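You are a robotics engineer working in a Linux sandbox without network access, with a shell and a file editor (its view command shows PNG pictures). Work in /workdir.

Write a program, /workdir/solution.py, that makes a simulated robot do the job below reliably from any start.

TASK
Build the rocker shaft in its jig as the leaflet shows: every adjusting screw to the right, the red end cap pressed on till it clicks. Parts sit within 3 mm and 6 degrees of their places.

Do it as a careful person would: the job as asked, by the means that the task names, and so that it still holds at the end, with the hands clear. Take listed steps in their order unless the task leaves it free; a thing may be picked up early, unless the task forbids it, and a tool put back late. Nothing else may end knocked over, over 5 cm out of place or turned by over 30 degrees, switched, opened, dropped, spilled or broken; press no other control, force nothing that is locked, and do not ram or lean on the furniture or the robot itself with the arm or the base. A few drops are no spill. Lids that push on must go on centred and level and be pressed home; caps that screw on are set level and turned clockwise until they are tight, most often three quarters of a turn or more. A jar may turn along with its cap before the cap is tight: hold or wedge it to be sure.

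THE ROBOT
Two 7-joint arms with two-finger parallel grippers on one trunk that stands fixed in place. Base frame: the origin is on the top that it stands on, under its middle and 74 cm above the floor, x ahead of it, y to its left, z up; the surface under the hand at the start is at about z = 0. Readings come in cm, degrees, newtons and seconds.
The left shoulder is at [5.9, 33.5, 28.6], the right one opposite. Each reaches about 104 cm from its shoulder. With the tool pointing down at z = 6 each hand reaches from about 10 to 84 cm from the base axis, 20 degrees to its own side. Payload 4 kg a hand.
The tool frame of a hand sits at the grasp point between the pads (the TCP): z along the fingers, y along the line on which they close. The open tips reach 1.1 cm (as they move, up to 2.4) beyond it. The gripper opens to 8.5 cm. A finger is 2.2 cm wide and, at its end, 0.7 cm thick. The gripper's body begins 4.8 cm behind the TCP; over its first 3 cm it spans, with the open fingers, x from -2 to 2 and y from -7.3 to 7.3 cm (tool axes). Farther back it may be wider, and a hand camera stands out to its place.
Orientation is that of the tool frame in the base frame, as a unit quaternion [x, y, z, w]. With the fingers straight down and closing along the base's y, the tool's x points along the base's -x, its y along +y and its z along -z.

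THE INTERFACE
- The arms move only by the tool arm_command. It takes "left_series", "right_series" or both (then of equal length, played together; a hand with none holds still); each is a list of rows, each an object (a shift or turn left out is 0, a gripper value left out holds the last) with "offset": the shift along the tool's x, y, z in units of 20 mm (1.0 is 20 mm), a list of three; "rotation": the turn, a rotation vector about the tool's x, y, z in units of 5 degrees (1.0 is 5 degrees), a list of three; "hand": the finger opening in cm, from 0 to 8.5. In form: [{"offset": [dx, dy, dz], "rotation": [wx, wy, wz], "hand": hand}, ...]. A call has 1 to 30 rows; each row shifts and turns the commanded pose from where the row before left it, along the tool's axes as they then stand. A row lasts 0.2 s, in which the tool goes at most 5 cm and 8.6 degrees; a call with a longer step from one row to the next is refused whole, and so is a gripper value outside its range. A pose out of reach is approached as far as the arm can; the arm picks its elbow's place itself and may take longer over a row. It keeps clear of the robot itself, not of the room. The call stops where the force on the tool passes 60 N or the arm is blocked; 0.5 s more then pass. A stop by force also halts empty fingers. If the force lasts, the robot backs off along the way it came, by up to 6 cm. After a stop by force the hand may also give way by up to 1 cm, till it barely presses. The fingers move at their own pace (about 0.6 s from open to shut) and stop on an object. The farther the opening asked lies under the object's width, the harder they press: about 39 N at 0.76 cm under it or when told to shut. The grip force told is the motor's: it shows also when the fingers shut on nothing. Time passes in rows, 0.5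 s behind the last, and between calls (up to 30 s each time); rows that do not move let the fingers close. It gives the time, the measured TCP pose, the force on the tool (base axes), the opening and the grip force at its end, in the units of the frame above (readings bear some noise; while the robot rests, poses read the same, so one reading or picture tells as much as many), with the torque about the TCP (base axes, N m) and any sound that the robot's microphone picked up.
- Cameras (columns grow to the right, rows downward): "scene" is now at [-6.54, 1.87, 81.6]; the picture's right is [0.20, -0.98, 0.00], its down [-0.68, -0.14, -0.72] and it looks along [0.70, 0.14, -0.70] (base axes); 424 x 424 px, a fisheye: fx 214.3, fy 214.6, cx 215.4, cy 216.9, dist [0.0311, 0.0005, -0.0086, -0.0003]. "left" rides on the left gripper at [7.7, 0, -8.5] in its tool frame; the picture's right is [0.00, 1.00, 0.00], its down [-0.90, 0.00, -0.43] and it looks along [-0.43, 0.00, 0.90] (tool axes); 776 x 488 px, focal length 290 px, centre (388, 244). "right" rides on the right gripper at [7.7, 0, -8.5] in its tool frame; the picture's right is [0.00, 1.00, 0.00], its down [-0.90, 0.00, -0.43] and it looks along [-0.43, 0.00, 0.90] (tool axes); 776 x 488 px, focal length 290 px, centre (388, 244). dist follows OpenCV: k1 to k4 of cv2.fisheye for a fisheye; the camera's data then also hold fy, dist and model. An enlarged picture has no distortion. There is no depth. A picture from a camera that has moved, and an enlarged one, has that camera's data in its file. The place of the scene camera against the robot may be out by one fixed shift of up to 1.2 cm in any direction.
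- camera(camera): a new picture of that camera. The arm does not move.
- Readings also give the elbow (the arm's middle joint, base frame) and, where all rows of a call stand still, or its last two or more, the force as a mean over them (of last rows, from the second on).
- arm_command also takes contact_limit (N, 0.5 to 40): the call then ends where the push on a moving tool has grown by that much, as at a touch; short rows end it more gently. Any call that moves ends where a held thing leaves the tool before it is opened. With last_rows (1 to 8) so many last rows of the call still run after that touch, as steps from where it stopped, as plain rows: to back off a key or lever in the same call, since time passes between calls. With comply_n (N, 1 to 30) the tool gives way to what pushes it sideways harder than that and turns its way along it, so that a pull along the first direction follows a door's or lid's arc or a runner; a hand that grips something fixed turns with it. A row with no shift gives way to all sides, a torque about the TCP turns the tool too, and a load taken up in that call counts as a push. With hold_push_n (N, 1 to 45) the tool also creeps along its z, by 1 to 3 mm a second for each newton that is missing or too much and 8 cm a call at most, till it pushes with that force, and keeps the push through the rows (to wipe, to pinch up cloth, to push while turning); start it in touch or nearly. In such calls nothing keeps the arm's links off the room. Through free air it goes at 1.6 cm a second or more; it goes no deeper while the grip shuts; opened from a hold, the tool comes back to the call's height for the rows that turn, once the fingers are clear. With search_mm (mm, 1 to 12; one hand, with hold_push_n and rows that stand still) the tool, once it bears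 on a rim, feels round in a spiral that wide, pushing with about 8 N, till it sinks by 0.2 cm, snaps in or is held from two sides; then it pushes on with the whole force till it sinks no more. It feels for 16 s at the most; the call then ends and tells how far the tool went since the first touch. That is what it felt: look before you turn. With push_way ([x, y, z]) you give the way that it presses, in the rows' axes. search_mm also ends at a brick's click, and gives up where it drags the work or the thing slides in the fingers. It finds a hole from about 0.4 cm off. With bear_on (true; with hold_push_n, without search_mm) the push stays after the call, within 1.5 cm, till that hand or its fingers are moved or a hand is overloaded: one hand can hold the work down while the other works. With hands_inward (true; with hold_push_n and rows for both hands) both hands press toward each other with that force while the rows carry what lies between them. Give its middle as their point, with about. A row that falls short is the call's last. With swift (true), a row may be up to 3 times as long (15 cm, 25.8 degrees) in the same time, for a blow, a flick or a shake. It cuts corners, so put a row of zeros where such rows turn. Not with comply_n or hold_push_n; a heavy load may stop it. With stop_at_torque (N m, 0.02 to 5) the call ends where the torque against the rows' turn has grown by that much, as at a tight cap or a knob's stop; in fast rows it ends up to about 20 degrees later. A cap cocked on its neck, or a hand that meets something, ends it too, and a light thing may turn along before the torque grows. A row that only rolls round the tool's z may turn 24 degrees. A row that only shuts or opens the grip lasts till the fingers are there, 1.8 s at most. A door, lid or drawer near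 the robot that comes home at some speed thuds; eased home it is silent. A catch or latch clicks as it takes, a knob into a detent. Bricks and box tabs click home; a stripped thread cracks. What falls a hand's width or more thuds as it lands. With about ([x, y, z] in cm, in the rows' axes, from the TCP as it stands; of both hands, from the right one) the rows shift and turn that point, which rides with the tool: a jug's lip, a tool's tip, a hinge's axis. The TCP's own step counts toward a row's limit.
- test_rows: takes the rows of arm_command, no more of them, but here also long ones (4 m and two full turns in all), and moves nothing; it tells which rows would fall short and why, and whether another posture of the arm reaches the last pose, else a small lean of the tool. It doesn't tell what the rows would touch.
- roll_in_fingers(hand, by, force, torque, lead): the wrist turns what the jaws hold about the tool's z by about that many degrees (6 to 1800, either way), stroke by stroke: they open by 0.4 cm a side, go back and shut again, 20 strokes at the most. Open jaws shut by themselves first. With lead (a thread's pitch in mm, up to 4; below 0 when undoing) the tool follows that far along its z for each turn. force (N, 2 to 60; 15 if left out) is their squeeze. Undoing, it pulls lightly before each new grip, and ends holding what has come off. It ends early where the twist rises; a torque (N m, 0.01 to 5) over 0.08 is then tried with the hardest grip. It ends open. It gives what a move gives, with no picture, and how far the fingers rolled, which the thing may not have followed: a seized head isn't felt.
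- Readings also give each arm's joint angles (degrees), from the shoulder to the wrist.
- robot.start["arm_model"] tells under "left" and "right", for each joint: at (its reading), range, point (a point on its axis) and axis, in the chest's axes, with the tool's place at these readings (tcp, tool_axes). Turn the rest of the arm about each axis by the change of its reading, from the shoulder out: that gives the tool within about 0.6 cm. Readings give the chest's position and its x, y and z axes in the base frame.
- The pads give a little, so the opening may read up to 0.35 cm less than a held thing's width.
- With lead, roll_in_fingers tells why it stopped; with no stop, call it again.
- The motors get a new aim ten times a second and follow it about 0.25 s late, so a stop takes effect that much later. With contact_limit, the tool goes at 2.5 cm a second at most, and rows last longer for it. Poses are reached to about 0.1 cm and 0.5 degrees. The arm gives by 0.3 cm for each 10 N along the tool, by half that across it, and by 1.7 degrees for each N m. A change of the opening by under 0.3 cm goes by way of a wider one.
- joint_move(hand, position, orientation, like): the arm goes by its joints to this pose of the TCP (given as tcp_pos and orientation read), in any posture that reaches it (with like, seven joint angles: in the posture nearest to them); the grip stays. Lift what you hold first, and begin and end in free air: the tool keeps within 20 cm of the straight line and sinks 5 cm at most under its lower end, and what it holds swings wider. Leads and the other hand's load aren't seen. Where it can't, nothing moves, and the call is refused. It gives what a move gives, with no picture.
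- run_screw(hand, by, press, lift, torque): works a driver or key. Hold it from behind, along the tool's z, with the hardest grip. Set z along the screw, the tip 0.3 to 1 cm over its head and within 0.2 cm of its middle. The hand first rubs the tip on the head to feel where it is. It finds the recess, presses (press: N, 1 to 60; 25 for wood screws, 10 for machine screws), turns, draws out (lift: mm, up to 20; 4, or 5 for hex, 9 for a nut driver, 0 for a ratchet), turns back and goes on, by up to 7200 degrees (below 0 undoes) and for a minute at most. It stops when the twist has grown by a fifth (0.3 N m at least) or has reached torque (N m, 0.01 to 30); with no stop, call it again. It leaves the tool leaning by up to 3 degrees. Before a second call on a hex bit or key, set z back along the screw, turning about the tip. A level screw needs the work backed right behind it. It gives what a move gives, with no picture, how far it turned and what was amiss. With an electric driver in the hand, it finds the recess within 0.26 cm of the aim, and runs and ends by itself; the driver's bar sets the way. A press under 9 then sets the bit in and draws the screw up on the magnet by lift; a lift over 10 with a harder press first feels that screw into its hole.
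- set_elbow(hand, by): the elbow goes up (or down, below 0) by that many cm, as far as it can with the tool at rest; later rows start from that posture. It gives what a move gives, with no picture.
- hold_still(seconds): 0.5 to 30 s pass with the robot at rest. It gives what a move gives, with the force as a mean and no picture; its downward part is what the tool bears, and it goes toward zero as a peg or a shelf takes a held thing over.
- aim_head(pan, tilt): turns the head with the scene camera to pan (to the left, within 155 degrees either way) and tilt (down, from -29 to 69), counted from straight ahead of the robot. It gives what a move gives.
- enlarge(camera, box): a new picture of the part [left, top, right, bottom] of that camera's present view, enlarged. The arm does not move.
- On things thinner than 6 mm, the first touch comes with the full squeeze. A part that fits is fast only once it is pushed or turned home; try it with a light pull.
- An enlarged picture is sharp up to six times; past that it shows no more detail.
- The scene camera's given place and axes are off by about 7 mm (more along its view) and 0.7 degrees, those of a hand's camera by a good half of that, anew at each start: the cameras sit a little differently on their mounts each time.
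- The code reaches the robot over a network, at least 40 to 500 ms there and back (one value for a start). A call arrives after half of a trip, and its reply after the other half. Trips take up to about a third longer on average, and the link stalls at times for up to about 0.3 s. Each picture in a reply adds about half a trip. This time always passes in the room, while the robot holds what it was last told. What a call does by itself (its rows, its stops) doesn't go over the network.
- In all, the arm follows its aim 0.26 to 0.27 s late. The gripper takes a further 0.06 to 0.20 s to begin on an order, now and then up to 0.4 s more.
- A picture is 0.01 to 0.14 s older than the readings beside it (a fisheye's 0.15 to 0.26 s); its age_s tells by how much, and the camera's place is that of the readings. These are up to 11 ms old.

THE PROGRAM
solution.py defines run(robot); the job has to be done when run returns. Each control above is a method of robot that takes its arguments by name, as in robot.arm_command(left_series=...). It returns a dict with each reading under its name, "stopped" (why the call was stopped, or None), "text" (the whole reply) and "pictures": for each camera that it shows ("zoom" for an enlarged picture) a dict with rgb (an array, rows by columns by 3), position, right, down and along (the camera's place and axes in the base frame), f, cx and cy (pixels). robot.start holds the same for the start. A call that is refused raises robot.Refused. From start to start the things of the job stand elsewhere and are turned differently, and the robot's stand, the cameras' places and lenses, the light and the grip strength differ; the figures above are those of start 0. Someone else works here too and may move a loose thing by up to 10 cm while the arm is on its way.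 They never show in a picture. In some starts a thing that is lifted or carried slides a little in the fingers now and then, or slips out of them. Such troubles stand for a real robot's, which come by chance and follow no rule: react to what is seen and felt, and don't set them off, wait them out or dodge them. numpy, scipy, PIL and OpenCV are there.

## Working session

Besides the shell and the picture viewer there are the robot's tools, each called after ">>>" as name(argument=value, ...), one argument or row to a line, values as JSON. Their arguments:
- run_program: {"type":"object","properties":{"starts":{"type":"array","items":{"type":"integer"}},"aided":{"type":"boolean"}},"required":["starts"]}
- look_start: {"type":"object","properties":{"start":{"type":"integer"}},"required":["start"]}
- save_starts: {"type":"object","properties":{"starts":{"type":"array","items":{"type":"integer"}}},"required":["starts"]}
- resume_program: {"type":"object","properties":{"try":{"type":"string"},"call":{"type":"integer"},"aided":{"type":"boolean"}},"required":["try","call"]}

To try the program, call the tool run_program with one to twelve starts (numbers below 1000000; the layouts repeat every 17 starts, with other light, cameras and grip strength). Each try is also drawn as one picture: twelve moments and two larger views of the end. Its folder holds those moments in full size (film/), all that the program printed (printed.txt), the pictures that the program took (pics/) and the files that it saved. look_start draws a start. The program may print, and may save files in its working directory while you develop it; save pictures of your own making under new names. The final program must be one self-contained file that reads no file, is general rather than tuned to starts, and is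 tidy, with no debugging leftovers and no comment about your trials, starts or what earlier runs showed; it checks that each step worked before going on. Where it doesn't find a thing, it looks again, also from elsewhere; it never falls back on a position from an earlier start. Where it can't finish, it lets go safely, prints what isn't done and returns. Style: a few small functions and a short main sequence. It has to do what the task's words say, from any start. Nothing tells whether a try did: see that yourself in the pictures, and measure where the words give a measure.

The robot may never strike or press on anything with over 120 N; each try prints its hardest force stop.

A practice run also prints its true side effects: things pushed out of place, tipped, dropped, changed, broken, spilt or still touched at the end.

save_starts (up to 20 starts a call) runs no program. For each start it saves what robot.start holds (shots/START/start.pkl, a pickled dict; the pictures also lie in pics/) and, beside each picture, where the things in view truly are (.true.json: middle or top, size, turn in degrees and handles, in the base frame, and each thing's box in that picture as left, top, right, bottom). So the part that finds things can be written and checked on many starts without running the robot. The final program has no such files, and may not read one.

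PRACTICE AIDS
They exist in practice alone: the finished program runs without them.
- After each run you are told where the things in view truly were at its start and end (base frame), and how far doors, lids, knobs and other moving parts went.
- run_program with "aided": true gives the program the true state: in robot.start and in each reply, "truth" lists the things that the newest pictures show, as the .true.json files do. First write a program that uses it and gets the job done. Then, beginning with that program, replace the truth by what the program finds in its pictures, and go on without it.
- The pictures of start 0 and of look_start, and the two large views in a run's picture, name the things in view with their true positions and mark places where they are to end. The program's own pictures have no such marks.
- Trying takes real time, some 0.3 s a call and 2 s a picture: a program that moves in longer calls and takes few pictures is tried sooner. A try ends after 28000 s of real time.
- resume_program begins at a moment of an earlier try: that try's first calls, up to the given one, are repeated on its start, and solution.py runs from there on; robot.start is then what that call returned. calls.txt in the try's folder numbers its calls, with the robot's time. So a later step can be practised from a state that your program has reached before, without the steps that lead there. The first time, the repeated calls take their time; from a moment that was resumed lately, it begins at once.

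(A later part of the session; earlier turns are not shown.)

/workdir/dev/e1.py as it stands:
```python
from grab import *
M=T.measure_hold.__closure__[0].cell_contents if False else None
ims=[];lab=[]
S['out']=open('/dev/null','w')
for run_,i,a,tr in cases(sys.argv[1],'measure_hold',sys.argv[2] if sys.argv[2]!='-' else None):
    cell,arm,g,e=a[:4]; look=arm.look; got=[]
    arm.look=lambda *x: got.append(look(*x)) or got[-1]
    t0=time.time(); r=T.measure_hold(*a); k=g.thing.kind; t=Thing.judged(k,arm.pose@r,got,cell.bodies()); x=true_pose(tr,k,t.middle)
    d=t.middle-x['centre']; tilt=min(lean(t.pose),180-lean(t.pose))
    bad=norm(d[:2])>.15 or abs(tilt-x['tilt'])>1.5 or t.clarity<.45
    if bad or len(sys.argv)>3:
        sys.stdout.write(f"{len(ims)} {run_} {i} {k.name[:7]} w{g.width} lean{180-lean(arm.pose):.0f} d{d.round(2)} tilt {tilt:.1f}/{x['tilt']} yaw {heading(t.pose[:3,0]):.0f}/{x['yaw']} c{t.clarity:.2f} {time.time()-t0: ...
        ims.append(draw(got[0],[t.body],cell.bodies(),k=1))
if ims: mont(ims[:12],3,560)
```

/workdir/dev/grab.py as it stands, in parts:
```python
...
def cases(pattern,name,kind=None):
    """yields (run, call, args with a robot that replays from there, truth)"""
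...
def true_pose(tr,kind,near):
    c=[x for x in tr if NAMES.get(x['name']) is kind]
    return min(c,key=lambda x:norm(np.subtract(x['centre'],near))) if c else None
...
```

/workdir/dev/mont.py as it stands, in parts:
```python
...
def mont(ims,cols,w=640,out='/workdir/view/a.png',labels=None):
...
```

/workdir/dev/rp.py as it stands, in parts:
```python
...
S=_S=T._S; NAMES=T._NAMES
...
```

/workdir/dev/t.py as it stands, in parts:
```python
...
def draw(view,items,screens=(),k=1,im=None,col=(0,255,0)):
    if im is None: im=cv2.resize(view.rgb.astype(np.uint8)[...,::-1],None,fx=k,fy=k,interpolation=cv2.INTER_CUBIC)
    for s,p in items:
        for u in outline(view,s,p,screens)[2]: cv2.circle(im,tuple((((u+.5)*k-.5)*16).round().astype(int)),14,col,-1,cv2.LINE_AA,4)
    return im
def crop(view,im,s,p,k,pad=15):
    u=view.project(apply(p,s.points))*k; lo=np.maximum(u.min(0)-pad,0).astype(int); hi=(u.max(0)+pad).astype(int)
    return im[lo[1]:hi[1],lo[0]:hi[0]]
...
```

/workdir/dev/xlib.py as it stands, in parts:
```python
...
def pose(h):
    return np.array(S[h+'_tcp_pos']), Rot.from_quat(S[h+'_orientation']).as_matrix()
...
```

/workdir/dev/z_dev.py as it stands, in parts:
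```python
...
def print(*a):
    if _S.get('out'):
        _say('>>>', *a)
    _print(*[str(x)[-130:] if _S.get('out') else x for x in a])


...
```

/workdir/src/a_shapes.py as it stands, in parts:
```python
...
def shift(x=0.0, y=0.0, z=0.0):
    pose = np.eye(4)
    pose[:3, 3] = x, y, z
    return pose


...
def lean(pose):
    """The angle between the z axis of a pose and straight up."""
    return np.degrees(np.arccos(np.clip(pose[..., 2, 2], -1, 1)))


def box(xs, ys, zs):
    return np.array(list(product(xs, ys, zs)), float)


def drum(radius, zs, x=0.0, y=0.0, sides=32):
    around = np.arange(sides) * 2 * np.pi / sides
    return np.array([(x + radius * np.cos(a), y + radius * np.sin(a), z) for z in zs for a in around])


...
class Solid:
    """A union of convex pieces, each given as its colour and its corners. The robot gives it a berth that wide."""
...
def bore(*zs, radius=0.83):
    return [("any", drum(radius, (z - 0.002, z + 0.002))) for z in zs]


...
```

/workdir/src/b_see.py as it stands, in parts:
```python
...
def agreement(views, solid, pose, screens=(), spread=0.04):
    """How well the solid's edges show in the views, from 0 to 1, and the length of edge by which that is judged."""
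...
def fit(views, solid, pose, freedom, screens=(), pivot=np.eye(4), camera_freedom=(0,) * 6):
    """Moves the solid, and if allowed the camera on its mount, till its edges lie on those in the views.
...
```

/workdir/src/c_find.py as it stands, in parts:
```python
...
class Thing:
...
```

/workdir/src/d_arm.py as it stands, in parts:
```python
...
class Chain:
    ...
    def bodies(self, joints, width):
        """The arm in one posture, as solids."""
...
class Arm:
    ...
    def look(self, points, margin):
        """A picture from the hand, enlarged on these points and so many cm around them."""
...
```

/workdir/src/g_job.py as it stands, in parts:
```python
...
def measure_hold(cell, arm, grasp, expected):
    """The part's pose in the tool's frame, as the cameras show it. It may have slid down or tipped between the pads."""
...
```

```bash
cd /workdir/dev && cat mont.py; python3 e1.py '017*' - all
```

```text
import cv2,numpy as np,glob,sys
def mont(ims,cols,w=640,out='/workdir/view/a.png',labels=None):
    h=int(w*ims[0].shape[0]/ims[0].shape[1])
    t=[]
    for i,im in enumerate(ims):
        s=min(w/im.shape[1],h/im.shape[0]); r=cv2.resize(im,None,fx=s,fy=s,interpolation=cv2.INTER_AREA if s<1 else cv2.INTER_CUBIC)[:h,:w]
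        c=np.zeros((h,w,3),np.uint8); c[:r.shape[0],:r.shape[1]]=r
        cv2.putText(c,str(labels[i]) if labels else str(i),(4,18),0,.55,(0,255,255),1,cv2.LINE_AA); t.append(c)
    while len(t)%cols: t.append(np.zeros_like(t[0]))
    cv2.imwrite(out,np.vstack([np.hstack(t[i:i+cols]) for i in range(0,len(t),cols)]))
if __name__=='__main__':
    f=[x for a in sys.argv[3:] for x in sorted(glob.glob(a))]
    mont([cv2.imread(x) for x in f],int(sys.argv[1]),int(sys.argv[2]),labels=[x.split('/')[-1][:-4] for x in f])
0 017_start0 76 shaft w1.6 lean0 d[-0.09 -0.07  0.03] tilt 0.1/0 yaw 60/-120.0 c0.61 0.2s
1 017_start0 104 washer w2.78 lean0 d[-0.05 -0.02 -0.01] tilt 0.3/1 yaw 0/-105.0 c0.68 0.1s
2 017_start0 153 inlet r w2.55 lean0 d[0.02 0.   0.07] tilt 0.2/0 yaw -90/-89.0 c0.63 0.2s
3 017_start0 227 pedesta w4.4 lean20 d[ 0.06  0.05 -0.1 ] tilt 9.2/1 yaw -89/-90.0 c0.56 0.6s
4 017_start0 237 pedesta w4.4 lean29 d[-0.01  0.2   0.02] tilt 2.7/9 yaw -90/-92.0 c0.59 0.1s
5 017_start0 267 exhaust w2.55 lean0 d[-0.04 -0.13  0.06] tilt 1.3/1 yaw -90/-90.0 c0.69 0.2s
6 017_start0 295 spacer w2.28 lean0 d[-0.06 -0.05 -0.02] tilt 1.5/1 yaw 0/-46.0 c0.68 0.1s
7 017_start0 325 inlet r w2.55 lean1 d[-0.11 -0.1   0.13] tilt 0.4/1 yaw -90/-90.0 c0.63 0.1s
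8 017_start0 352 pedesta w3.8 lean0 d[ 0.26 -0.06  0.37] tilt 8.2/5 yaw -89/-90.0 c0.57 0.1s
9 017_start0 498 exhaust w7.1 lean45 d[-0.1  -0.12  0.27] tilt 88.0/90 yaw 135/135.0 c0.55 0.1s
10 017_start17 62 shaft w1.6 lean0 d[ 0.12 -0.07 -0.06] tilt 0.5/1 yaw 60/-120.0 c0.66 0.1s
11 017_start17 85 washer w2.78 lean0 d[ 0.01 -0.01 -0.03] tilt 1.2/1 yaw -0/-107.0 c0.71 0.1s
12 017_start17 106 inlet r w2.55 lean2 d[0.02 0.05 0.07] tilt 1.2/2 yaw -91/-90.0 c0.64 0.1s
13 017_start17 148 pedesta w3.8 lean0 d[0.23 0.04 0.27] tilt 4.4/1 yaw -90/-91.0 c0.60 0.1s
14 017_start17 175 exhaust w2.55 lean0 d[ 0.04 -0.03 -0.  ] tilt 0.3/0 yaw -91/-90.0 c0.71 0.1s
15 017_start17 200 spacer w2.28 lean0 d[ 0.08 -0.02  0.06] tilt 0.9/0 yaw -0/-46.0 c0.58 0.1s
16 017_start17 325 inlet r w2.55 lean0 d[ 0.04 -0.    0.08] tilt 0.5/1 yaw -90/-90.0 c0.64 0.1s
17 017_start17 347 pedesta w3.8 lean0 d[0.25 0.04 0.22] tilt 4.3/0 yaw -90/-91.0 c0.59 0.1s
18 017_start17 378 exhaust w2.55 lean20 d[0.1  0.   0.09] tilt 0.8/0 yaw -90/-90.0 c0.64 0.1s
19 017_start17 406 washer w2.78 lean0 d[-0.02 -0.03  0.07] tilt 1.1/1 yaw -0/-107.0 c0.71 0.1s
20 017_start17 430 end cap w2.56 lean0 d[-0.01 -0.03  0.05] tilt 0.3/1 yaw -1/-116.0 c0.75 0.1s
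21 017_start17 434 end cap w2.56 lean1 d[-0.02 -0.03  0.04] tilt 0.3/0 yaw -1/-116.0 c0.75 0.1s
22 017_start17 439 end cap w2.56 lean0 d[0.01 0.06 0.06] tilt 0.3/0 yaw -1/-116.0 c0.74 0.1s
23 017_start17 443 end cap w2.56 lean0 d[0.05 0.03 0.02] tilt 0.4/0 yaw -1/-116.0 c0.75 0.1s
24 017_start6 69 shaft w1.6 lean1 d[-0.   -0.08  0.01] tilt 0.9/1 yaw 60/-120.0 c0.69 0.1s
25 017_start6 96 washer w2.78 lean0 d[ 0.21 -0.19  0.37] tilt 2.6/2 yaw 0/-83.0 c0.66 0.1s
26 017_start6 118 inlet r w2.55 lean0 d[ 0.03 -0.05  0.09] tilt 0.2/0 yaw -89/-89.0 c0.63 0.1s
27 017_start6 139 pedesta w3.8 lean0 d[-0.1  -0.03  0.12] tilt 2.8/0 yaw -90/-90.0 c0.53 0.1s
28 017_start6 169 exhaust w2.55 lean0 d[-0.1  -0.13  0.16] tilt 0.2/0 yaw -90/-90.0 c0.73 0.1s
29 017_start6 194 spacer w2.28 lean0 d[-0.02 -0.04  0.09] tilt 2.4/0 yaw -0/26.0 c0.63 0.1s
30 017_start6 221 inlet r w2.55 lean20 d[ 0.   -0.04  0.05] tilt 0.3/0 yaw -90/-90.0 c0.63 0.1s
31 017_start6 250 pedesta w3.8 lean0 d[-0.12 -0.01  0.26] tilt 2.5/0 yaw -89/-88.0 c0.57 0.1s
32 017_start6 277 exhaust w2.55 lean0 d[-0.09 -0.1   0.07] tilt 0.7/0 yaw -90/-90.0 c0.71 0.1s
33 017_start6 302 washer w2.78 lean0 d[-0.05 -0.05  0.08] tilt 0.6/1 yaw 0/-82.0 c0.72 0.1s
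34 017_start6 324 end cap w2.56 lean0 d[-0.01 -0.11  0.03] tilt 0.6/1 yaw -0/136.0 c0.70 0.1s
```

```bash
cd /workdir && cat runs/017_start6/dev.txt | cut -c1-220; ls shots/0; cat shots/0/pics/*right*.true.json | head -80
```

```text
[8 1s] survey ['jig', 'wall', 'leaflet', 'bin', 'shaft holder', 'washer holder'] sha[50 15  9] inl[37 16  1] inl[ 8 21  1] ped[16  9  1] ped[ 24 -18   1] exh[ 27 -27   1] exh[ 35 -40   1] spa[21 21  1] end[ 34 -16   1] w
[23 50s] calibrate left jig [ 30.95  -1.03   0.   -90.34   0.  ] mount [0.51 0.02 0.76] [ 0.1  -0.25  0.12] (1.1)
[42 96s] calibrate right jig [ 30.93  -1.06   0.   -89.88   0.  ] mount [-0.27  0.01 -0.73] [ 0.33  0.08 -0.03] (1.2)
[54 105s] survey ['jig', 'wall', 'leaflet', 'bin', 'shaft holder', 'washer holder'] sha[48 15  9] inl[36 16  1] inl[ 8 20  1] ped[15  9  1] ped[ 23 -19   1] exh[ 26 -27   1] exh[ 34 -40   1] spa[20 20  1] end[ 33 -16   1
[54 105s] choose_job l cost 0.7 lean 0>0 w1.6 z20 q[  23   24    0   87    0   70 -121] (0.5)
[61 123s] examine shaft [48.38 14.54  9.1  67.85  0.  ] c0.58 TRUE [48.4, 14.6, 9.1] -112.0 0 (0.1)
[61 123s] choose_job l cost 0.7 lean 0>0 w1.6 z20 q[  24   23    1   87    0   70 -121] (0.2)
[67 129s] take w1.6 (0.1)
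[71 134s] measure_hold w1.6 d[ 0.03 -0.02 -0.09] rot[ 0.41 -0.37  0.  ] part [31.   -1.08 13.83 59.83  0.89] TRUE [31.0, -1.0, 13.8] -120.0 1 (0.2)
[75 140s] lower True tcp [31.02 -1.14 16.31] (0.2)
[79 143s] on_shaft shaft [ 31.02  -1.05  10.06 -90.11   0.08] c0.69 TRUE [31.0, -1.0, 10.1] -120.0 0 dz -0.04 dyaw -0.0 each [0.73, 0.64] (0.2)
[79 143s] choose_job r cost 2.6 lean 0>0 w2.78 z9 q[ 36  29   0 103   0  49 -51] (1.3)
[87 162s] examine washer [41.56 -7.37  1.8   0.    0.  ] c0.57 TRUE [41.6, -7.3, 1.8] -83.0 0 (0.1)
[87 162s] choose_job r cost 1.7 lean 0>0 w2.78 z9 q[ 38  29   3 103  -2  49 -64] (0.3)
[94 169s] take w2.77 (0.1)
[97 174s] measure_hold w2.77 d[ 0.17  0.05 -0.41] rot[-0.42  2.63  0.  ] part [31.11 -1.09 20.57  0.13  2.61] TRUE [30.9, -0.9, 20.2] -83.0 2 (0.1)
[100 180s] lower True tcp [30.84 -1.01 13.95] (0.1)
[104 184s] on_shaft washer [ 30.95  -1.06   4.45 -90.11   0.12] c0.66 TRUE [31.0, -1.0, 4.5] -90.0 0 dz -0.05 dyaw 0.0 each [0.64, 0.69] (0.6)
[104 184s] choose_job r cost 1.6 lean 0>0 w2.55 z8 q[ 59  44   0  75   0  61 149] (0.4)
[109 201s] examine inlet rocker [35.53 15.48  0.8  27.76  0.  ] c0.66 TRUE [35.2, 15.3, 0.8] 28.0 0 (0.6)
[109 201s] choose_job r cost 1.6 lean 0>0 w2.55 z8 q[ 58  44   0  75   0  61 149] (0.1)
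[116 208s] take w2.54 (0.2)
[119 214s] measure_hold w2.54 d[ 0.04 -0.01 -0.  ] rot[ 0.17  0.48 -0.26] part [ 30.91  -1.13  20.69 -89.25   0.25] TRUE [30.8, -0.6, 20.6] -89.0 0 (0.1)
[122 221s] lower True tcp [30.93 -1.14 14.5 ] (0.2)
[126 224s] on_shaft inlet rocker [ 30.95  -1.03   5.46 -89.81   0.35] c0.62 TRUE [30.9, -0.5, 5.5] -90.0 0 dz -0.04 dyaw 0.3 each [0.61, 0.64] (2.4)
[126 224s] choose_job r cost 2.3 lean 0>0 w3.8 z8 q[ 80  28   0 107   0  45 -77] (0.6)
[131 238s] examine pedestal [15.27  8.57  1.   94.14  0.  ] c0.60 TRUE [14.5, 8.6, 1.0] 94.0 0 (0.2)
[131 238s] choose_job r cost 2.3 lean 0>0 w3.8 z8 q[ 81  28   0 107   0  45 -76] (0.1)
[137 244s] take w3.81 (0.1)
[140 252s] measure_hold w3.81 d[ 0.05  0.   -0.12] rot[ 1.    2.41 -0.09] part [ 30.99  -0.83  20.96 -89.77   2.81] TRUE [31.9, -0.8, 20.8] -90.0 0 (0.1)
[148 263s] lower True tcp [33.19 -1.08 14.03] (0.1)
[152 266s] on_shaft pedestal [ 30.92  -1.03   7.32 -90.09   0.22] c0.53 TRUE [31.8, -1.0, 7.3] -90.0 1 dz 0.02 dyaw 0.0 each [0.49, 0.57] (0.7)
[152 266s] choose_job l cost 2.2 lean 0>0 w2.55 z8 q[  71   52    0   58    0   70 -156] (0.5)
[161 287s] examine exhaust rocker [ 25.93 -26.67   0.8   84.68   0.  ] c0.70 TRUE [26.0, -26.9, 0.8] 85.0 0 (0.6)
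[161 287s] choose_job l cost 2.2 lean 0>0 w2.55 z8 q[  72   52    1   58   -1   70 -155] (0.1)
[167 294s] take w2.53 (0.2)
[170 301s] measure_hold w2.53 d[ 0.12  0.07 -0.13] rot[-0.18 -0.09  0.3 ] part [ 30.87  -1.16  20.86 -90.14   0.2 ] TRUE [30.9, -0.8, 20.7] -90.0 0 (0.1)
[173 307s] lower True tcp [31.01 -0.89 17.02] (0.1)
[177 310s] on_shaft exhaust rocker [ 30.9   -1.04   9.12 -90.14   0.21] c0.68 TRUE [30.9, -0.7, 9.1] -90.0 0 dz 0.02 dyaw -0.0 each [0.66, 0.72] (2.0)
[177 310s] choose_job r cost 0.3 lean 0>0 w2.28 z8 q[ 75  42   0  79   0  59 -15] (1.0)
[186 329s] examine spacer [20.43 20.17  1.1   0.    0.  ] c0.64 TRUE [20.5, 20.2, 1.1] 26.0 0 (0.2)
[186 329s] choose_job r cost 0.3 lean 0>0 w2.28 z8 q[ 74  42  -1  79   1  59 -15] (0.2)
[192 335s] take w2.24 (0.1)
[195 340s] measure_hold w2.24 d[-0.01  0.   -0.06] rot[-0.09  2.43  0.  ] part [30.88 -1.04 21.09 -0.12  2.38] TRUE [30.9, -1.0, 21.0] 26.0 0 (0.1)
[202 350s] lower True tcp [31.01 -0.96 14.74] (0.1)
[206 353s] on_shaft spacer [ 30.97  -1.05  10.98 -90.11   0.24] c0.76 TRUE [31.0, -1.0, 11.0] 30.0 0 dz -0.02 dyaw -0.0 each [0.73, 0.79] (0.4)
[206 353s] choose_job r cost 5.0 lean 20>20 w2.55 z8 q[100  36  -5  97  31  46  84] (0.4)
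[213 364s] examine inlet rocker [ 7.9  20.16  0.8  29.7   0.  ] c0.59 TRUE [7.6, 19.9, 0.8] 30.0 0 (0.6)
[213 364s] choose_job r cost 4.7 lean 20>20 w2.55 z8 q[98 36 -7 98 33 46 83] (0.1)
[219 370s] take w2.54 (0.2)
[222 376s] measure_hold w2.54 d[-0.12 -0.03 -0.12] rot[ 0.08  0.05 -0.16] part [ 30.88  -1.23  20.85 -89.72   0.26] TRUE [30.8, -0.7, 20.8] -90.0 0 (0.1)
[228 386s] lower True tcp [31.   -0.41 14.85] (0.1)
[232 389s] on_shaft inlet rocker [ 30.95  -1.06  12.83 -89.85   0.23] c0.61 TRUE [30.9, -0.5, 12.9] -90.0 0 dz -0.07 dyaw 0.3 each [0.6, 0.61] (1.7)
[232 389s] choose_job l cost 2.1 lean 0>0 w3.8 z8 q[ 73  40   0  84   0  56 -51] (0.4)
[242 411s] examine pedestal [ 23.5  -18.77   1.    66.25   0.  ] c0.62 TRUE [22.8, -18.4, 1.0] 68.0 0 (0.3)
[242 411s] choose_job l cost 2.0 lean 0>0 w3.8 z8 q[ 72  40  -2  84   2  56 -51] (0.1)
[248 417s] take w3.79 (0.1)
[251 424s] measure_hold w3.79 d[ 0.09 -0.06 -0.35] rot[ 0.53  2.7  -1.05] part [ 30.87  -1.12  21.19 -89.17   2.51] TRUE [31.8, -1.1, 20.9] -88.0 0 (0.1)
[256 432s] lower True tcp [33.26 -1.05 16.11] (0.1)
[260 436s] on_shaft pedestal [ 30.96  -1.01  14.76 -90.56   0.42] c0.55 TRUE [31.8, -1.0, 14.7] -90.0 0 dz 0.06 dyaw -0.4 each [0.52, 0.59] (0.4)
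[260 436s] choose_job r cost 2.7 lean 0>0 w2.55 z8 q[-57  25 -56 129  32  41 -36] (0.4)
[268 451s] examine exhaust rocker [ 33.92 -39.67   0.8  -15.33   0.  ] c0.68 TRUE [33.7, -39.6, 0.8] -15.0 0 (0.4)
[268 451s] choose_job r cost 1.6 lean 0>0 w2.55 z8 q[-55  24 -53 129  30  40 -34] (0.1)
[275 458s] take w2.51 (0.2)
[278 464s] measure_hold w2.51 d[0.12 0.04 0.02] rot[ 0.21 -0.41  0.06] part [ 30.98  -1.14  20.57 -89.97   0.72] TRUE [31.0, -0.8, 20.5] -90.0 0 (0.1)
[286 474s] lower True tcp [30.97 -0.96 18.4 ] (0.1)
[290 477s] on_shaft exhaust rocker [ 30.93  -1.06  16.45 -89.96   0.24] c0.71 TRUE [30.9, -0.7, 16.5] -90.0 0 dz -0.05 dyaw 0.1 each [0.7, 0.73] (1.3)
[290 477s] choose_job r cost 1.0 lean 0>0 w2.78 z9 q[  29   26    0  107    0   47 -134] (0.6)
[294 484s] examine washer [ 42.35 -12.86   1.8    0.     0.  ] c0.58 TRUE [42.4, -12.8, 1.8] -82.0 0 (0.1)
[294 484s] choose_job r cost 1.1 lean 0>0 w2.78 z9 q[  30   26    1  107   -1   47 -133] (0.3)
[300 490s] take w2.73 (0.1)
[303 494s] measure_hold w2.73 d[ 0.03  0.01 -0.01] rot[ 0.33 -0.64 -0.  ] part [30.95 -1.05 20.28  0.37  0.59] TRUE [31.0, -1.0, 20.2] -82.0 1 (0.1)
[307 499s] lower True tcp [30.86 -0.99 19.57] (0.1)
[311 502s] on_shaft washer [ 30.96  -1.07  17.5  -90.11   0.19] c0.70 TRUE [31.0, -1.0, 17.5] -82.0 0 dz -0.00 dyaw -0.0 each [0.69, 0.71] (0.2)
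[311 502s] choose_job r cost 1.0 lean 0>0 w2.56 z8 q[ -7  27 -50 124  31  43 -94] (0.7)
[315 509s] examine end cap [ 33.29 -16.21   0.7    0.     0.  ] c0.73 TRUE [33.3, -16.1, 0.7] 136.0 0 (0.2)
[315 509s] choose_job r cost 0.5 lean 0>0 w2.56 z8 q[  -3   25  -45  124   26   41 -104] (0.2)
[322 516s] take w2.57 (0.1)
[325 520s] measure_hold w2.57 d[ 0.04  0.07 -0.07] rot[-0.57  0.14  0.  ] part [30.89 -1.11 20.64 -0.14  0.59] TRUE [30.9, -1.0, 20.6] 136.0 1 (0.1)
[333 530s] arm_command STOP None ['heard: snap']
[333 530s] lower True tcp [31.01 -0.87 20.38] (0.1)
[337 533s] on_shaft end cap [ 30.96  -1.05  18.49 -90.11   0.07] c0.74 TRUE [31.0, -1.0, 18.5] 137.0 0 dz -0.01 dyaw 0.0 each [0.73, 0.75] (0.1)
[337 533s] >>> The rocker shaft is built.
[340 541s] END
pics
start.pkl
{"time_s": 0.0, "things": [{"name": "rocker shaft", "centre": [49.6, 12.1, 9.1], "size": [2.4, 2.4, 17.2], "yaw": -109.0, "tilt": 0, "foot_top_z": [0.5, 17.7], "box": [511, 241, 570, 304]}, {"name": "thrust washer", "centre": [36.8, -16.6, 1.8], "size": [2.7, 2.7, 0.4], "yaw": -107.0, "tilt": 0, "foot_top_z": [1.6, 2.0], "box": [335, 159, 353, 178]}, {"name": "inlet rocker", "centre": [20.8, 23.2, 0.8], "size": [7.6, 3.2, 1.6], "yaw": -66.0, "tilt": 0, "foot_top_z": [0.0, 1.6], "box": [605, 32, 672, 71]}, {"name": "rocker pedestal", "centre": [34.6, 28.9, 1.0], "size": [3.8, 4.4, 2.0], "yaw": -77.0, "tilt": 0, "foot_top_z": [0.0, 2.0], "box": [623, 139, 659, 173]}, {"name": "exhaust rocker", "centre": [23.4, -17.8, 0.8], "size": [7.1, 3.2, 1.6], "yaw": -171.0, "tilt": 0, "foot_top_z": [0.0, 1.6], "box": [313, 35, 340, 97]}, {"name": "spacer tube", "centre": [51.5, 21.0, 1.1], "size": [2.2, 2.2, 2.2], "yaw": -46.0, "tilt": 0, "foot_top_z": [0.0, 2.2], "box": [552, 245, 572, 262]}, {"name": "inlet rocker",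 "centre": [38.6, 19.3, 0.8], "size": [7.6, 3.2, 1.6], "yaw": -9.0, "tilt": 0, "foot_top_z": [0.0, 1.6], "box": [552, 156, 589, 204]}, {"name": "rocker pedestal", "centre": [15.1, 2.6, 1.0], "size": [3.8, 4.4, 2.0], "yaw": -104.0, "tilt": 0, "foot_top_z": [0.0, 2.0], "box": [467, 0, 502, 18]}, {"name": "exhaust rocker", "centre": [12.3, -22.7, 0.8], "size": [7.1, 3.2, 1.6], "yaw": -101.0, "tilt": 0, "foot_top_z": [0.0, 1.6]}, {"name": "thrust washer", "centre": [35.2, -21.9, 1.8], "size": [2.7, 2.7, 0.4], "yaw": -107.0, "tilt": 0, "foot_top_z": [1.6, 2.0], "box": [299, 148, 318, 167]}, {"name": "end cap", "centre": [30.1, -8.8, 0.7], "size": [2.6, 2.6, 1.4], "yaw": -115.0, "tilt": 0, "foot_top_z": [0.0, 1.4], "box": [386, 111, 404, 131]}, {"name": "shaft holder", "centre": [49.6, 12.1, 1.5], "size": [8.4, 8.4, 3.0], "yaw": -109.0, "tilt": 0, "foot_top_z": [0.0, 3.0], "box": [480, 213, 552, 274]}, {"name": "leaflet", "centre": [55.4, -19.6, 13.3], "size": [42.0, 19.3, 26.5], "yaw": -89.0, "tilt": 0, "foot_top_z": [0.0, 26.5], "box": [131, 219, 489, 429]}, {"name": "washer holder", "centre": [36.0, -19.3, 1.1], "size": [9.2, 4.8, 2.1], "yaw": -107.0, "tilt": 0, "foot_top_z": [0.0, 2.1], "box": [296, 137, 360, 184]}]}
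```

```bash
cd /workdir/dev && cat > e2.py <<'EOF'
from grab import *
ims=[]
S['out']=open('/dev/null','w')
want=[int(x) for x in sys.argv[3:]]
for run_,i,a,tr in cases(sys.argv[1],'measure_hold',sys.argv[2]):
    if want and i not in want: continue
    cell,arm,g,e=a[:4]; look=arm.look; got=[]
    arm.look=lambda *x: got.append(look(*x)) or got[-1]
    r=T.measure_hold(*a); k=g.thing.kind
    v=got[0]
    raw=cv2.resize(v.rgb.astype(np.uint8)[...,::-1],None,fx=1.6,fy=1.6,interpolation=cv2.INTER_CUBIC)
    im=draw(v,[(k.solid,arm.pose@g.hold)],cell.bodies(),k=1.6)
    im=draw(v,[(k.solid,arm.pose@r)],cell.bodies(),k=1.6,im=im,col=(0,0,255))
    ims+=[crop(v,raw,k.solid,arm.pose@r,1.6,60),crop(v,im,k.solid,arm.pose@r,1.6,60)]
    print(run_,i,v.focal,v.rgb.shape)
mont(ims,2,800)
EOF
python3 e2.py '017*' pedestal 148 139
```

```text
017_start17 148 849.8 (488, 776, 3)
017_start6 139 753.7 (488, 776, 3)
```

View /workdir/view/a.png

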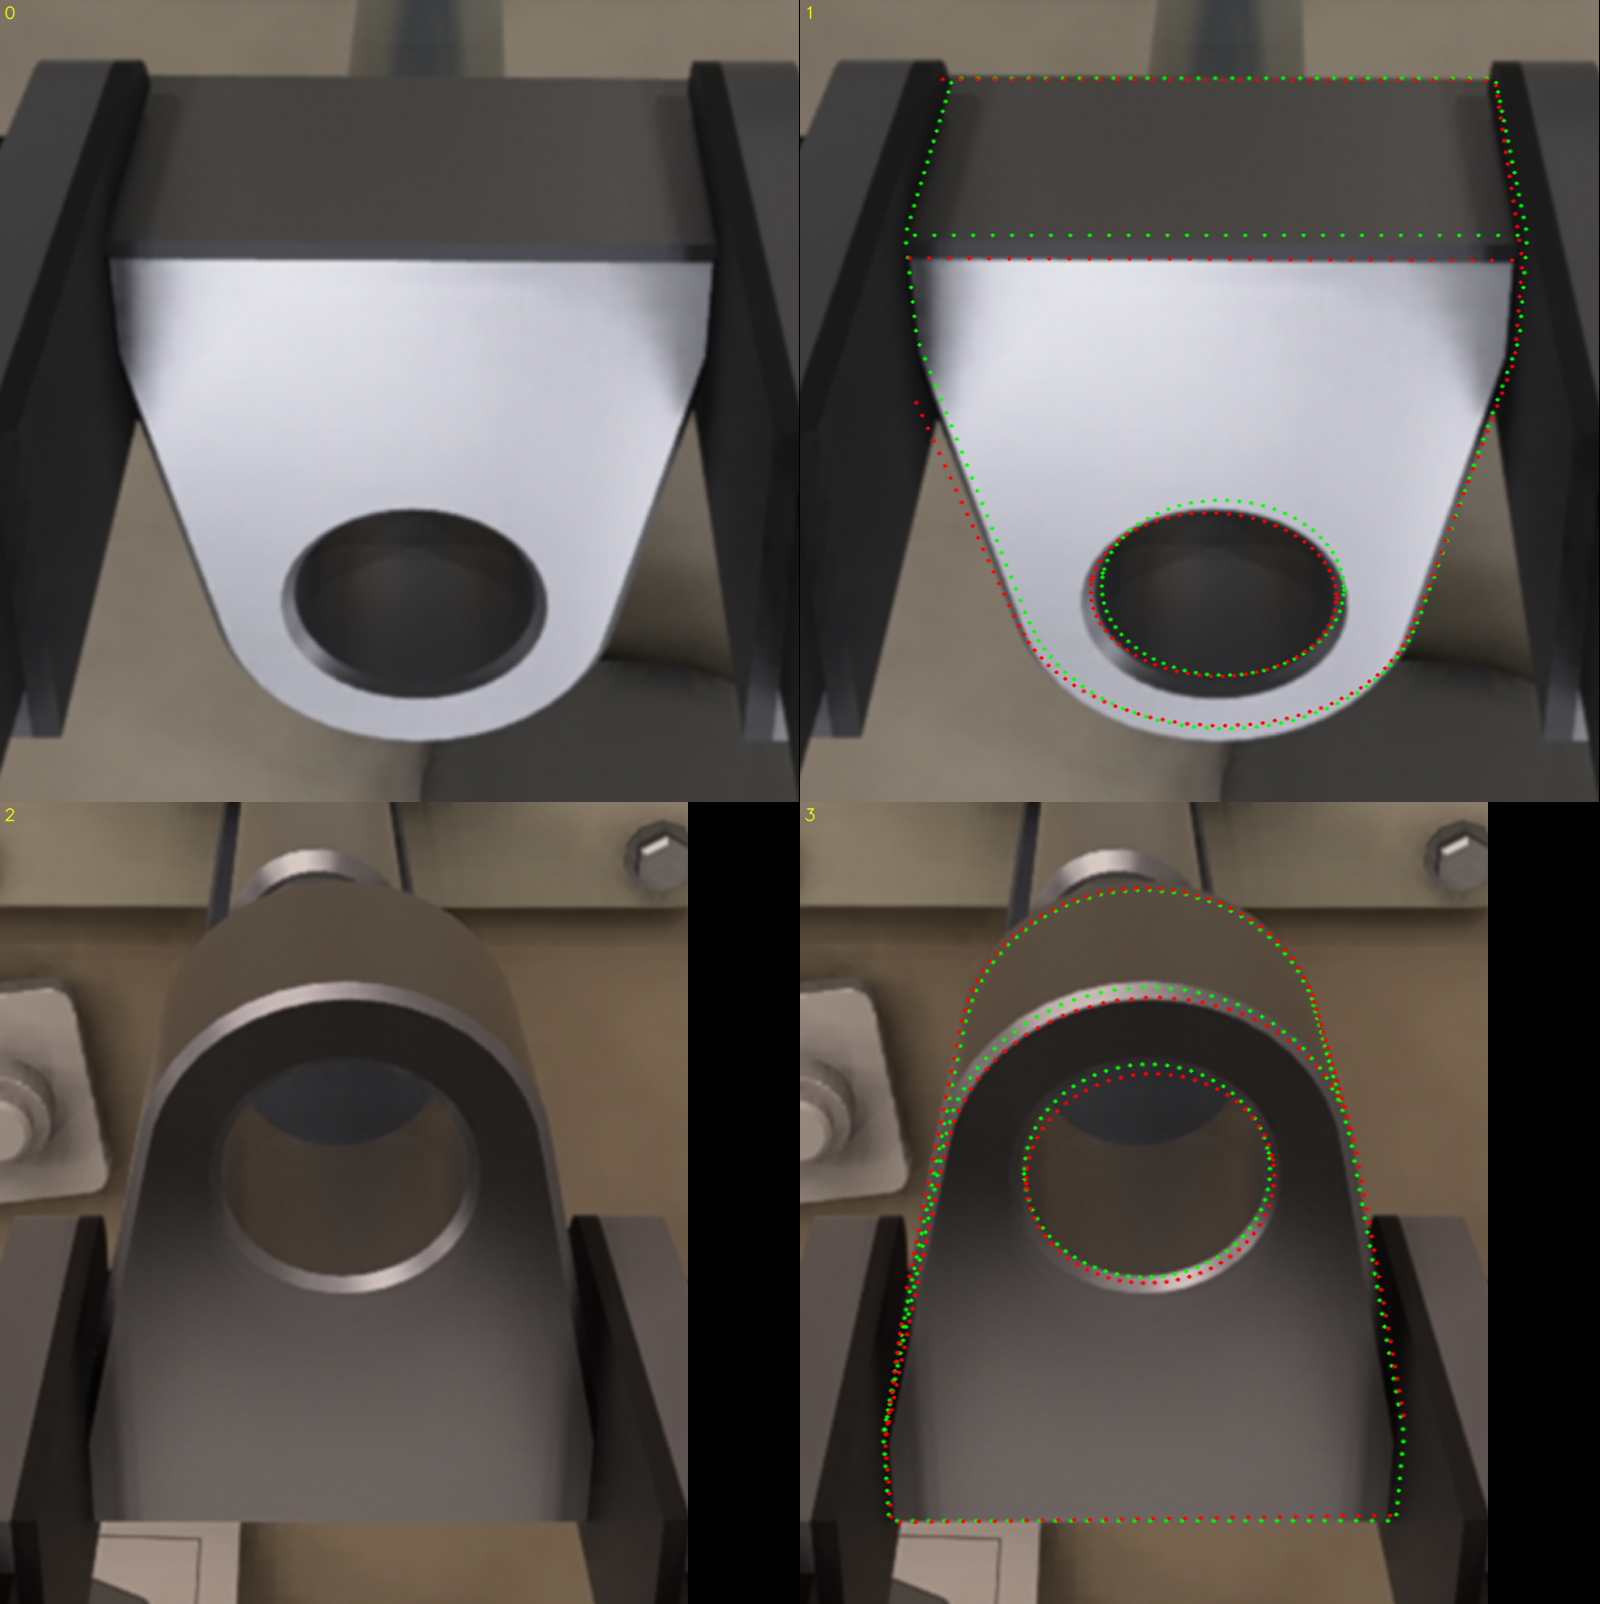

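```bash
cd /workdir/dev && cat > e2.py <<'EOF'
from grab import *
ims=[]
S['out']=open('/dev/null','w')
want=[int(x) for x in sys.argv[3:]]
for run_,i,a,tr in cases(sys.argv[1],'measure_hold',sys.argv[2] if sys.argv[2]!='-' else None):
    if want and i not in want: continue
    cell,arm,g,e=a[:4]; look=arm.look; got=[]
    arm.look=lambda *x: got.append(look(*x)) or got[-1]
    r=T.measure_hold(*a); k=g.thing.kind
    v=got[0]
    im=draw(v,[(k.solid,arm.pose@g.hold)],cell.bodies(),k=1.6)
    im=draw(v,[(k.solid,arm.pose@r)],cell.bodies(),k=1.6,im=im,col=(0,0,255))
    ims+=[crop(v,im,k.solid,arm.pose@r,1.6,50)]
    print(run_,i,v.focal,v.rgb.shape)
mont(ims,3,560)
EOF
python3 e2.py '017*' - 96 194 85 200 324 118 169 302 430
```

```text
017_start17 85 1146.2 (488, 776, 3)
017_start17 200 988.3 (488, 776, 3)
017_start17 430 1069.6 (488, 776, 3)
017_start6 96 1154.2 (488, 776, 3)
017_start6 118 618.9 (488, 776, 3)
017_start6 169 668.2 (488, 776, 3)
017_start6 194 990.9 (488, 776, 3)
017_start6 302 1153.7 (488, 776, 3)
017_start6 324 1073.1 (488, 776, 3)
```

View /workdir/view/a.png

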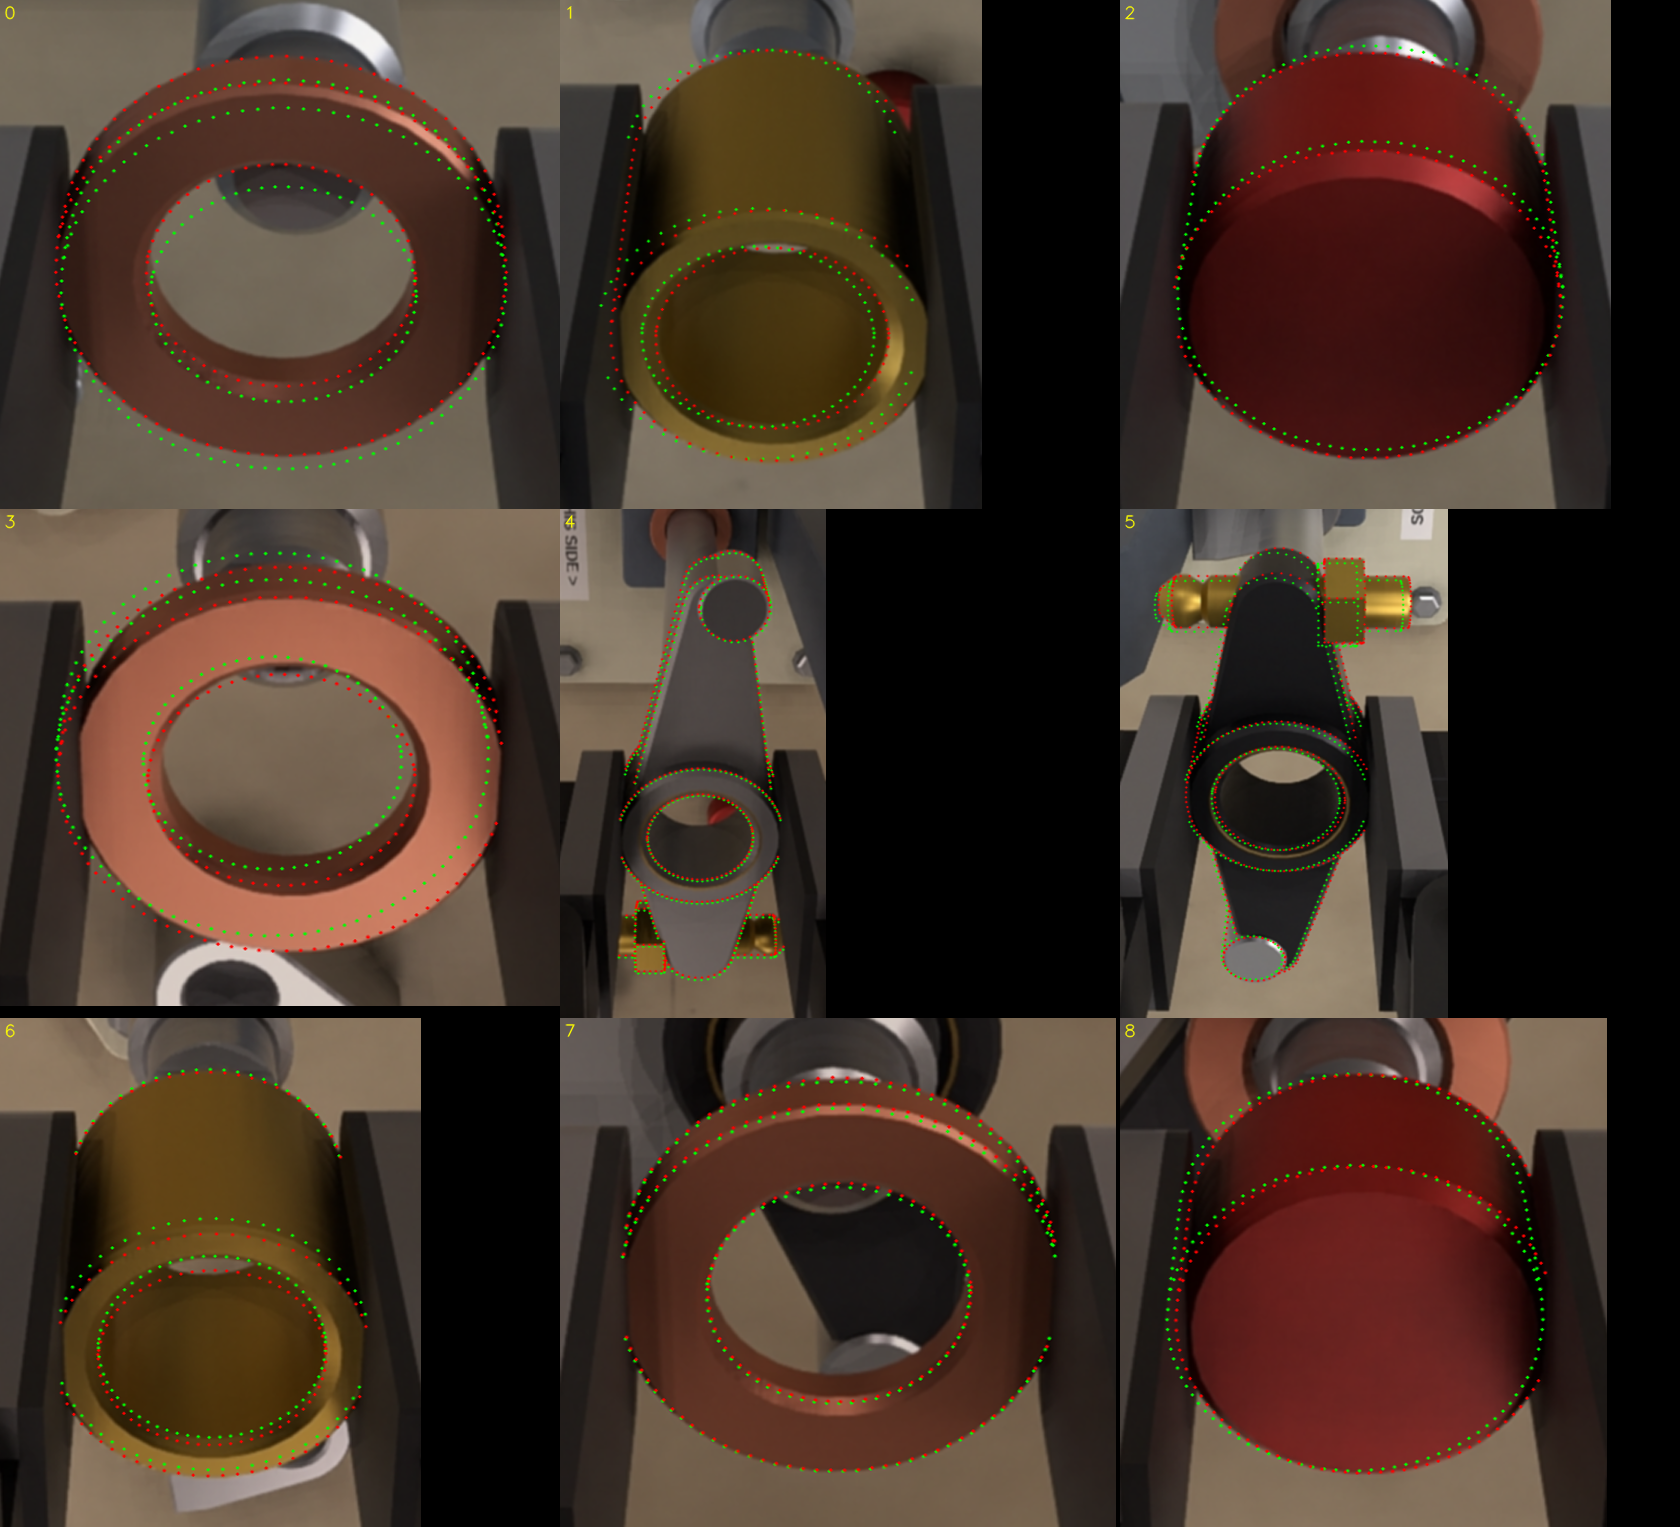

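```bash
cd /workdir/dev && cat > e3.py <<'EOF'
"""fit model sizes on held parts whose height is pinned by the truth"""
from grab import *
S['out']=open('/dev/null','w')
def bev(f,half,c,c2=None):
    c2=c if c2 is None else c2
    return np.vstack([f(0,(-half+c2,half-c)),f(c,(half,)),f(c2,(-half,))])
def m_tube(R,h,c,b): return Solid(('steel',bev(lambda i,z:drum(R-i,z),h,c)),*bore(-h,h,radius=b))
def m_cap(R,h,c,c2): return Solid(('steel',bev(lambda i,z:drum(R-i,z),h,c,c2)))
def m_ped(R,h,c,b,W,y0,y1): return Solid(('steel',bev(lambda i,z:np.vstack([drum(R-i,z),box((-W+i,W-i),(y0,y1-i),z)]),h,c)),*bore(-h,h,radius=b))
M={'washer':(m_tube,[1.4,.2,.06,.9]),'spacer':(m_tube,[1.15,1.1,.08,.92]),'end cap':(m_cap,[1.3,.7,.15,.06]),'pedestal':(m_ped,[1.4,1.0,.09,.93,1.9,2.2,3.0])}
for name in sys.argv[1:]:
    f,p=M[name]; data=[]
    for run_,i,a,tr in cases('017*','measure_hold',name):
        cell,arm,g,e=a[:4]; k=g.thing.kind; t=Thing(k,arm.pose@e); v=arm.look(t.points,1.5); x=true_pose(tr,k,t.middle)
        if x['tilt']>2: continue
        pose=shift(*(np.array(x['centre'])-t.middle))@t.pose
        data.append([v,pose,cell.bodies(),k,x])
    def score(p,show=False):
        s=f(*p); tot=[]
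        for v,pose,scr,k,x in data:
            q=fit([v],s,pose,(.1,.1,.015,1,1,0 if k.round else 2),scr)[0]
            a=agreement([v],s,q,scr,0.015)[0]; tot.append(a)
            if show:
                q2=fit([v],s,pose,(.3,.3,.3,4,4,0 if k.round else 4),scr)[0]
                print('  ',(q-pose)[:3,3].round(2),round(a,2),'free',(q2-pose)[:3,3].round(2),round(min(lean(q2),180-lean(q2)),1),x['tilt'],file=sys.stdout) if 0 else sys.stdout.write(f"   {(q-pose)[:3,3].round(2)} {a:.2f} free {(q2-pose)[:3,3].round(2)} {min(lean(q2),180-lean(q2)):.1f}/{x['tilt']}\n")
        return np.mean(tot)
    p=np.array(p); best=score(p,True); sys.stdout.write(f"{name} {p} {best:.3f}\n")
    for step in .04,.02,.02,.01:
        for j in range(len(p)):
            for sg in 1,-1:
                q=p.copy(); q[j]+=sg*step
                if q[j]<.015: continue
                s=score(q)
                if s>best+1e-3: p,best=q,s; break
    score(p,True); sys.stdout.write(f"{name} {p} {best:.3f}\n"); sys.stdout.flush()
EOF
(python3 e3.py washer spacer 'end cap' > /tmp/a.txt &  python3 e3.py pedestal > /tmp/b.txt; wait); cat /tmp/a.txt /tmp/b.txt
```

```text
   [-0.04 -0.02  0.  ] 0.53 free [-0.1  -0.01  0.08] 0.2/1
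   [ 0.01 -0.02  0.  ] 0.54 free [ 0.01 -0.07  0.07] 1.2/1
   [-0.01  0.03  0.01] 0.48 free [-0.02 -0.08  0.17] 1.1/1
   [-0.04 -0.12  0.  ] 0.59 free [ 0.02 -0.15  0.09] 2.3/2
   [-0.04  0.02  0.01] 0.48 free [-0.07 -0.09  0.17] 0.8/1
washer [1.4  0.2  0.06 0.9 ] 0.525
   [-0.04 -0.02 -0.  ] 0.62 free [-0.03 -0.02 -0.02] 0.7/1
   [ 0.01 -0.01 -0.  ] 0.62 free [ 0.01  0.02 -0.05] 1.2/1
   [-0.01  0.03  0.  ] 0.65 free [-0.01  0.    0.04] 1.2/1
   [-0.04 -0.12 -0.  ] 0.70 free [-0.08 -0.1  -0.06] 2.1/2
   [-0.04  0.02  0.  ] 0.64 free [-0.05 -0.01  0.05] 1.0/1
washer [1.41 0.2  0.04 0.91] 0.646
   [-0.03 -0.05  0.01] 0.41 free [ 0.07 -0.05  0.14] 1.7/1
   [ 0.09 -0.08  0.01] 0.36 free [0.13 0.02 0.14] 0.8/0
   [-0.04 -0.08  0.01] 0.29 free [0.03 0.06 0.23] 0.4/0
spacer [1.15 1.1  0.08 0.92] 0.352
   [-0.04 -0.05 -0.  ] 0.59 free [-0.08 -0.06 -0.04] 1.4/1
   [ 0.08 -0.08  0.  ] 0.49 free [ 0.1  -0.12 -0.04] 1.0/0
   [-0.05 -0.1   0.  ] 0.56 free [-0.04 -0.07  0.04] 0.0/0
spacer [1.19 1.1  0.08 0.93] 0.549
   [0.01 0.03 0.01] 0.40 free [-0.02 -0.06  0.14] 0.9/1
   [-0.    0.02  0.01] 0.43 free [-0.03 -0.06  0.12] 0.9/0
   [0.03 0.13 0.01] 0.39 free [-0.    0.03  0.15] 0.9/0
   [0.07 0.07 0.01] 0.45 free [ 0.05 -0.    0.11] 0.5/0
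   [-0.06 -0.08  0.01] 0.38 free [ 0.02 -0.14  0.14] 1.4/1
end cap [1.3  0.7  0.15 0.06] 0.410
   [0.02 0.05 0.  ] 0.70 free [ 0.02  0.05 -0.  ] 0.3/1
   [ 0.    0.04 -0.  ] 0.69 free [ 0.01  0.05 -0.02] 0.3/0
   [0.03 0.14 0.  ] 0.69 free [0.03 0.14 0.01] 0.5/0
   [ 0.07  0.09 -0.  ] 0.68 free [ 0.08  0.11 -0.03] 0.4/0
   [-0.06 -0.06 -0.  ] 0.61 free [-0.08 -0.05 -0.03] 1.2/1
end cap [1.32 0.68 0.13 0.02] 0.673
   [ 0.03 -0.02  0.03] 0.51 free [0.03 0.07 0.09] 1.0/1
   [0.   0.05 0.01] 0.48 free [0.07 0.05 0.08] 0.6/1
   [0.03 0.05 0.01] 0.47 free [0.1  0.05 0.07] 0.2/0
   [-0.07 -0.05  0.01] 0.55 free [-0.11 -0.05  0.08] 0.1/0
   [-0.   -0.04  0.01] 0.51 free [-0.05 -0.04  0.09] 0.7/0
pedestal [1.4  1.   0.09 0.93 1.9  2.2  3.  ] 0.504
   [ 0.02 -0.07  0.  ] 0.73 free [ 0.02 -0.07  0.01] 1.0/1
   [-0.01  0.05 -0.  ] 0.71 free [-0.03  0.05 -0.02] 0.5/1
   [ 0.02  0.05 -0.01] 0.70 free [-0.01  0.06 -0.04] 0.1/0
   [-0.06 -0.05 -0.01] 0.62 free [-0.03 -0.05 -0.05] 0.2/0
   [ 0.01 -0.04 -0.  ] 0.66 free [ 0.02 -0.04 -0.02] 0.7/0
pedestal [1.42 1.01 0.08 0.91 1.92 2.23 3.02] 0.683
```

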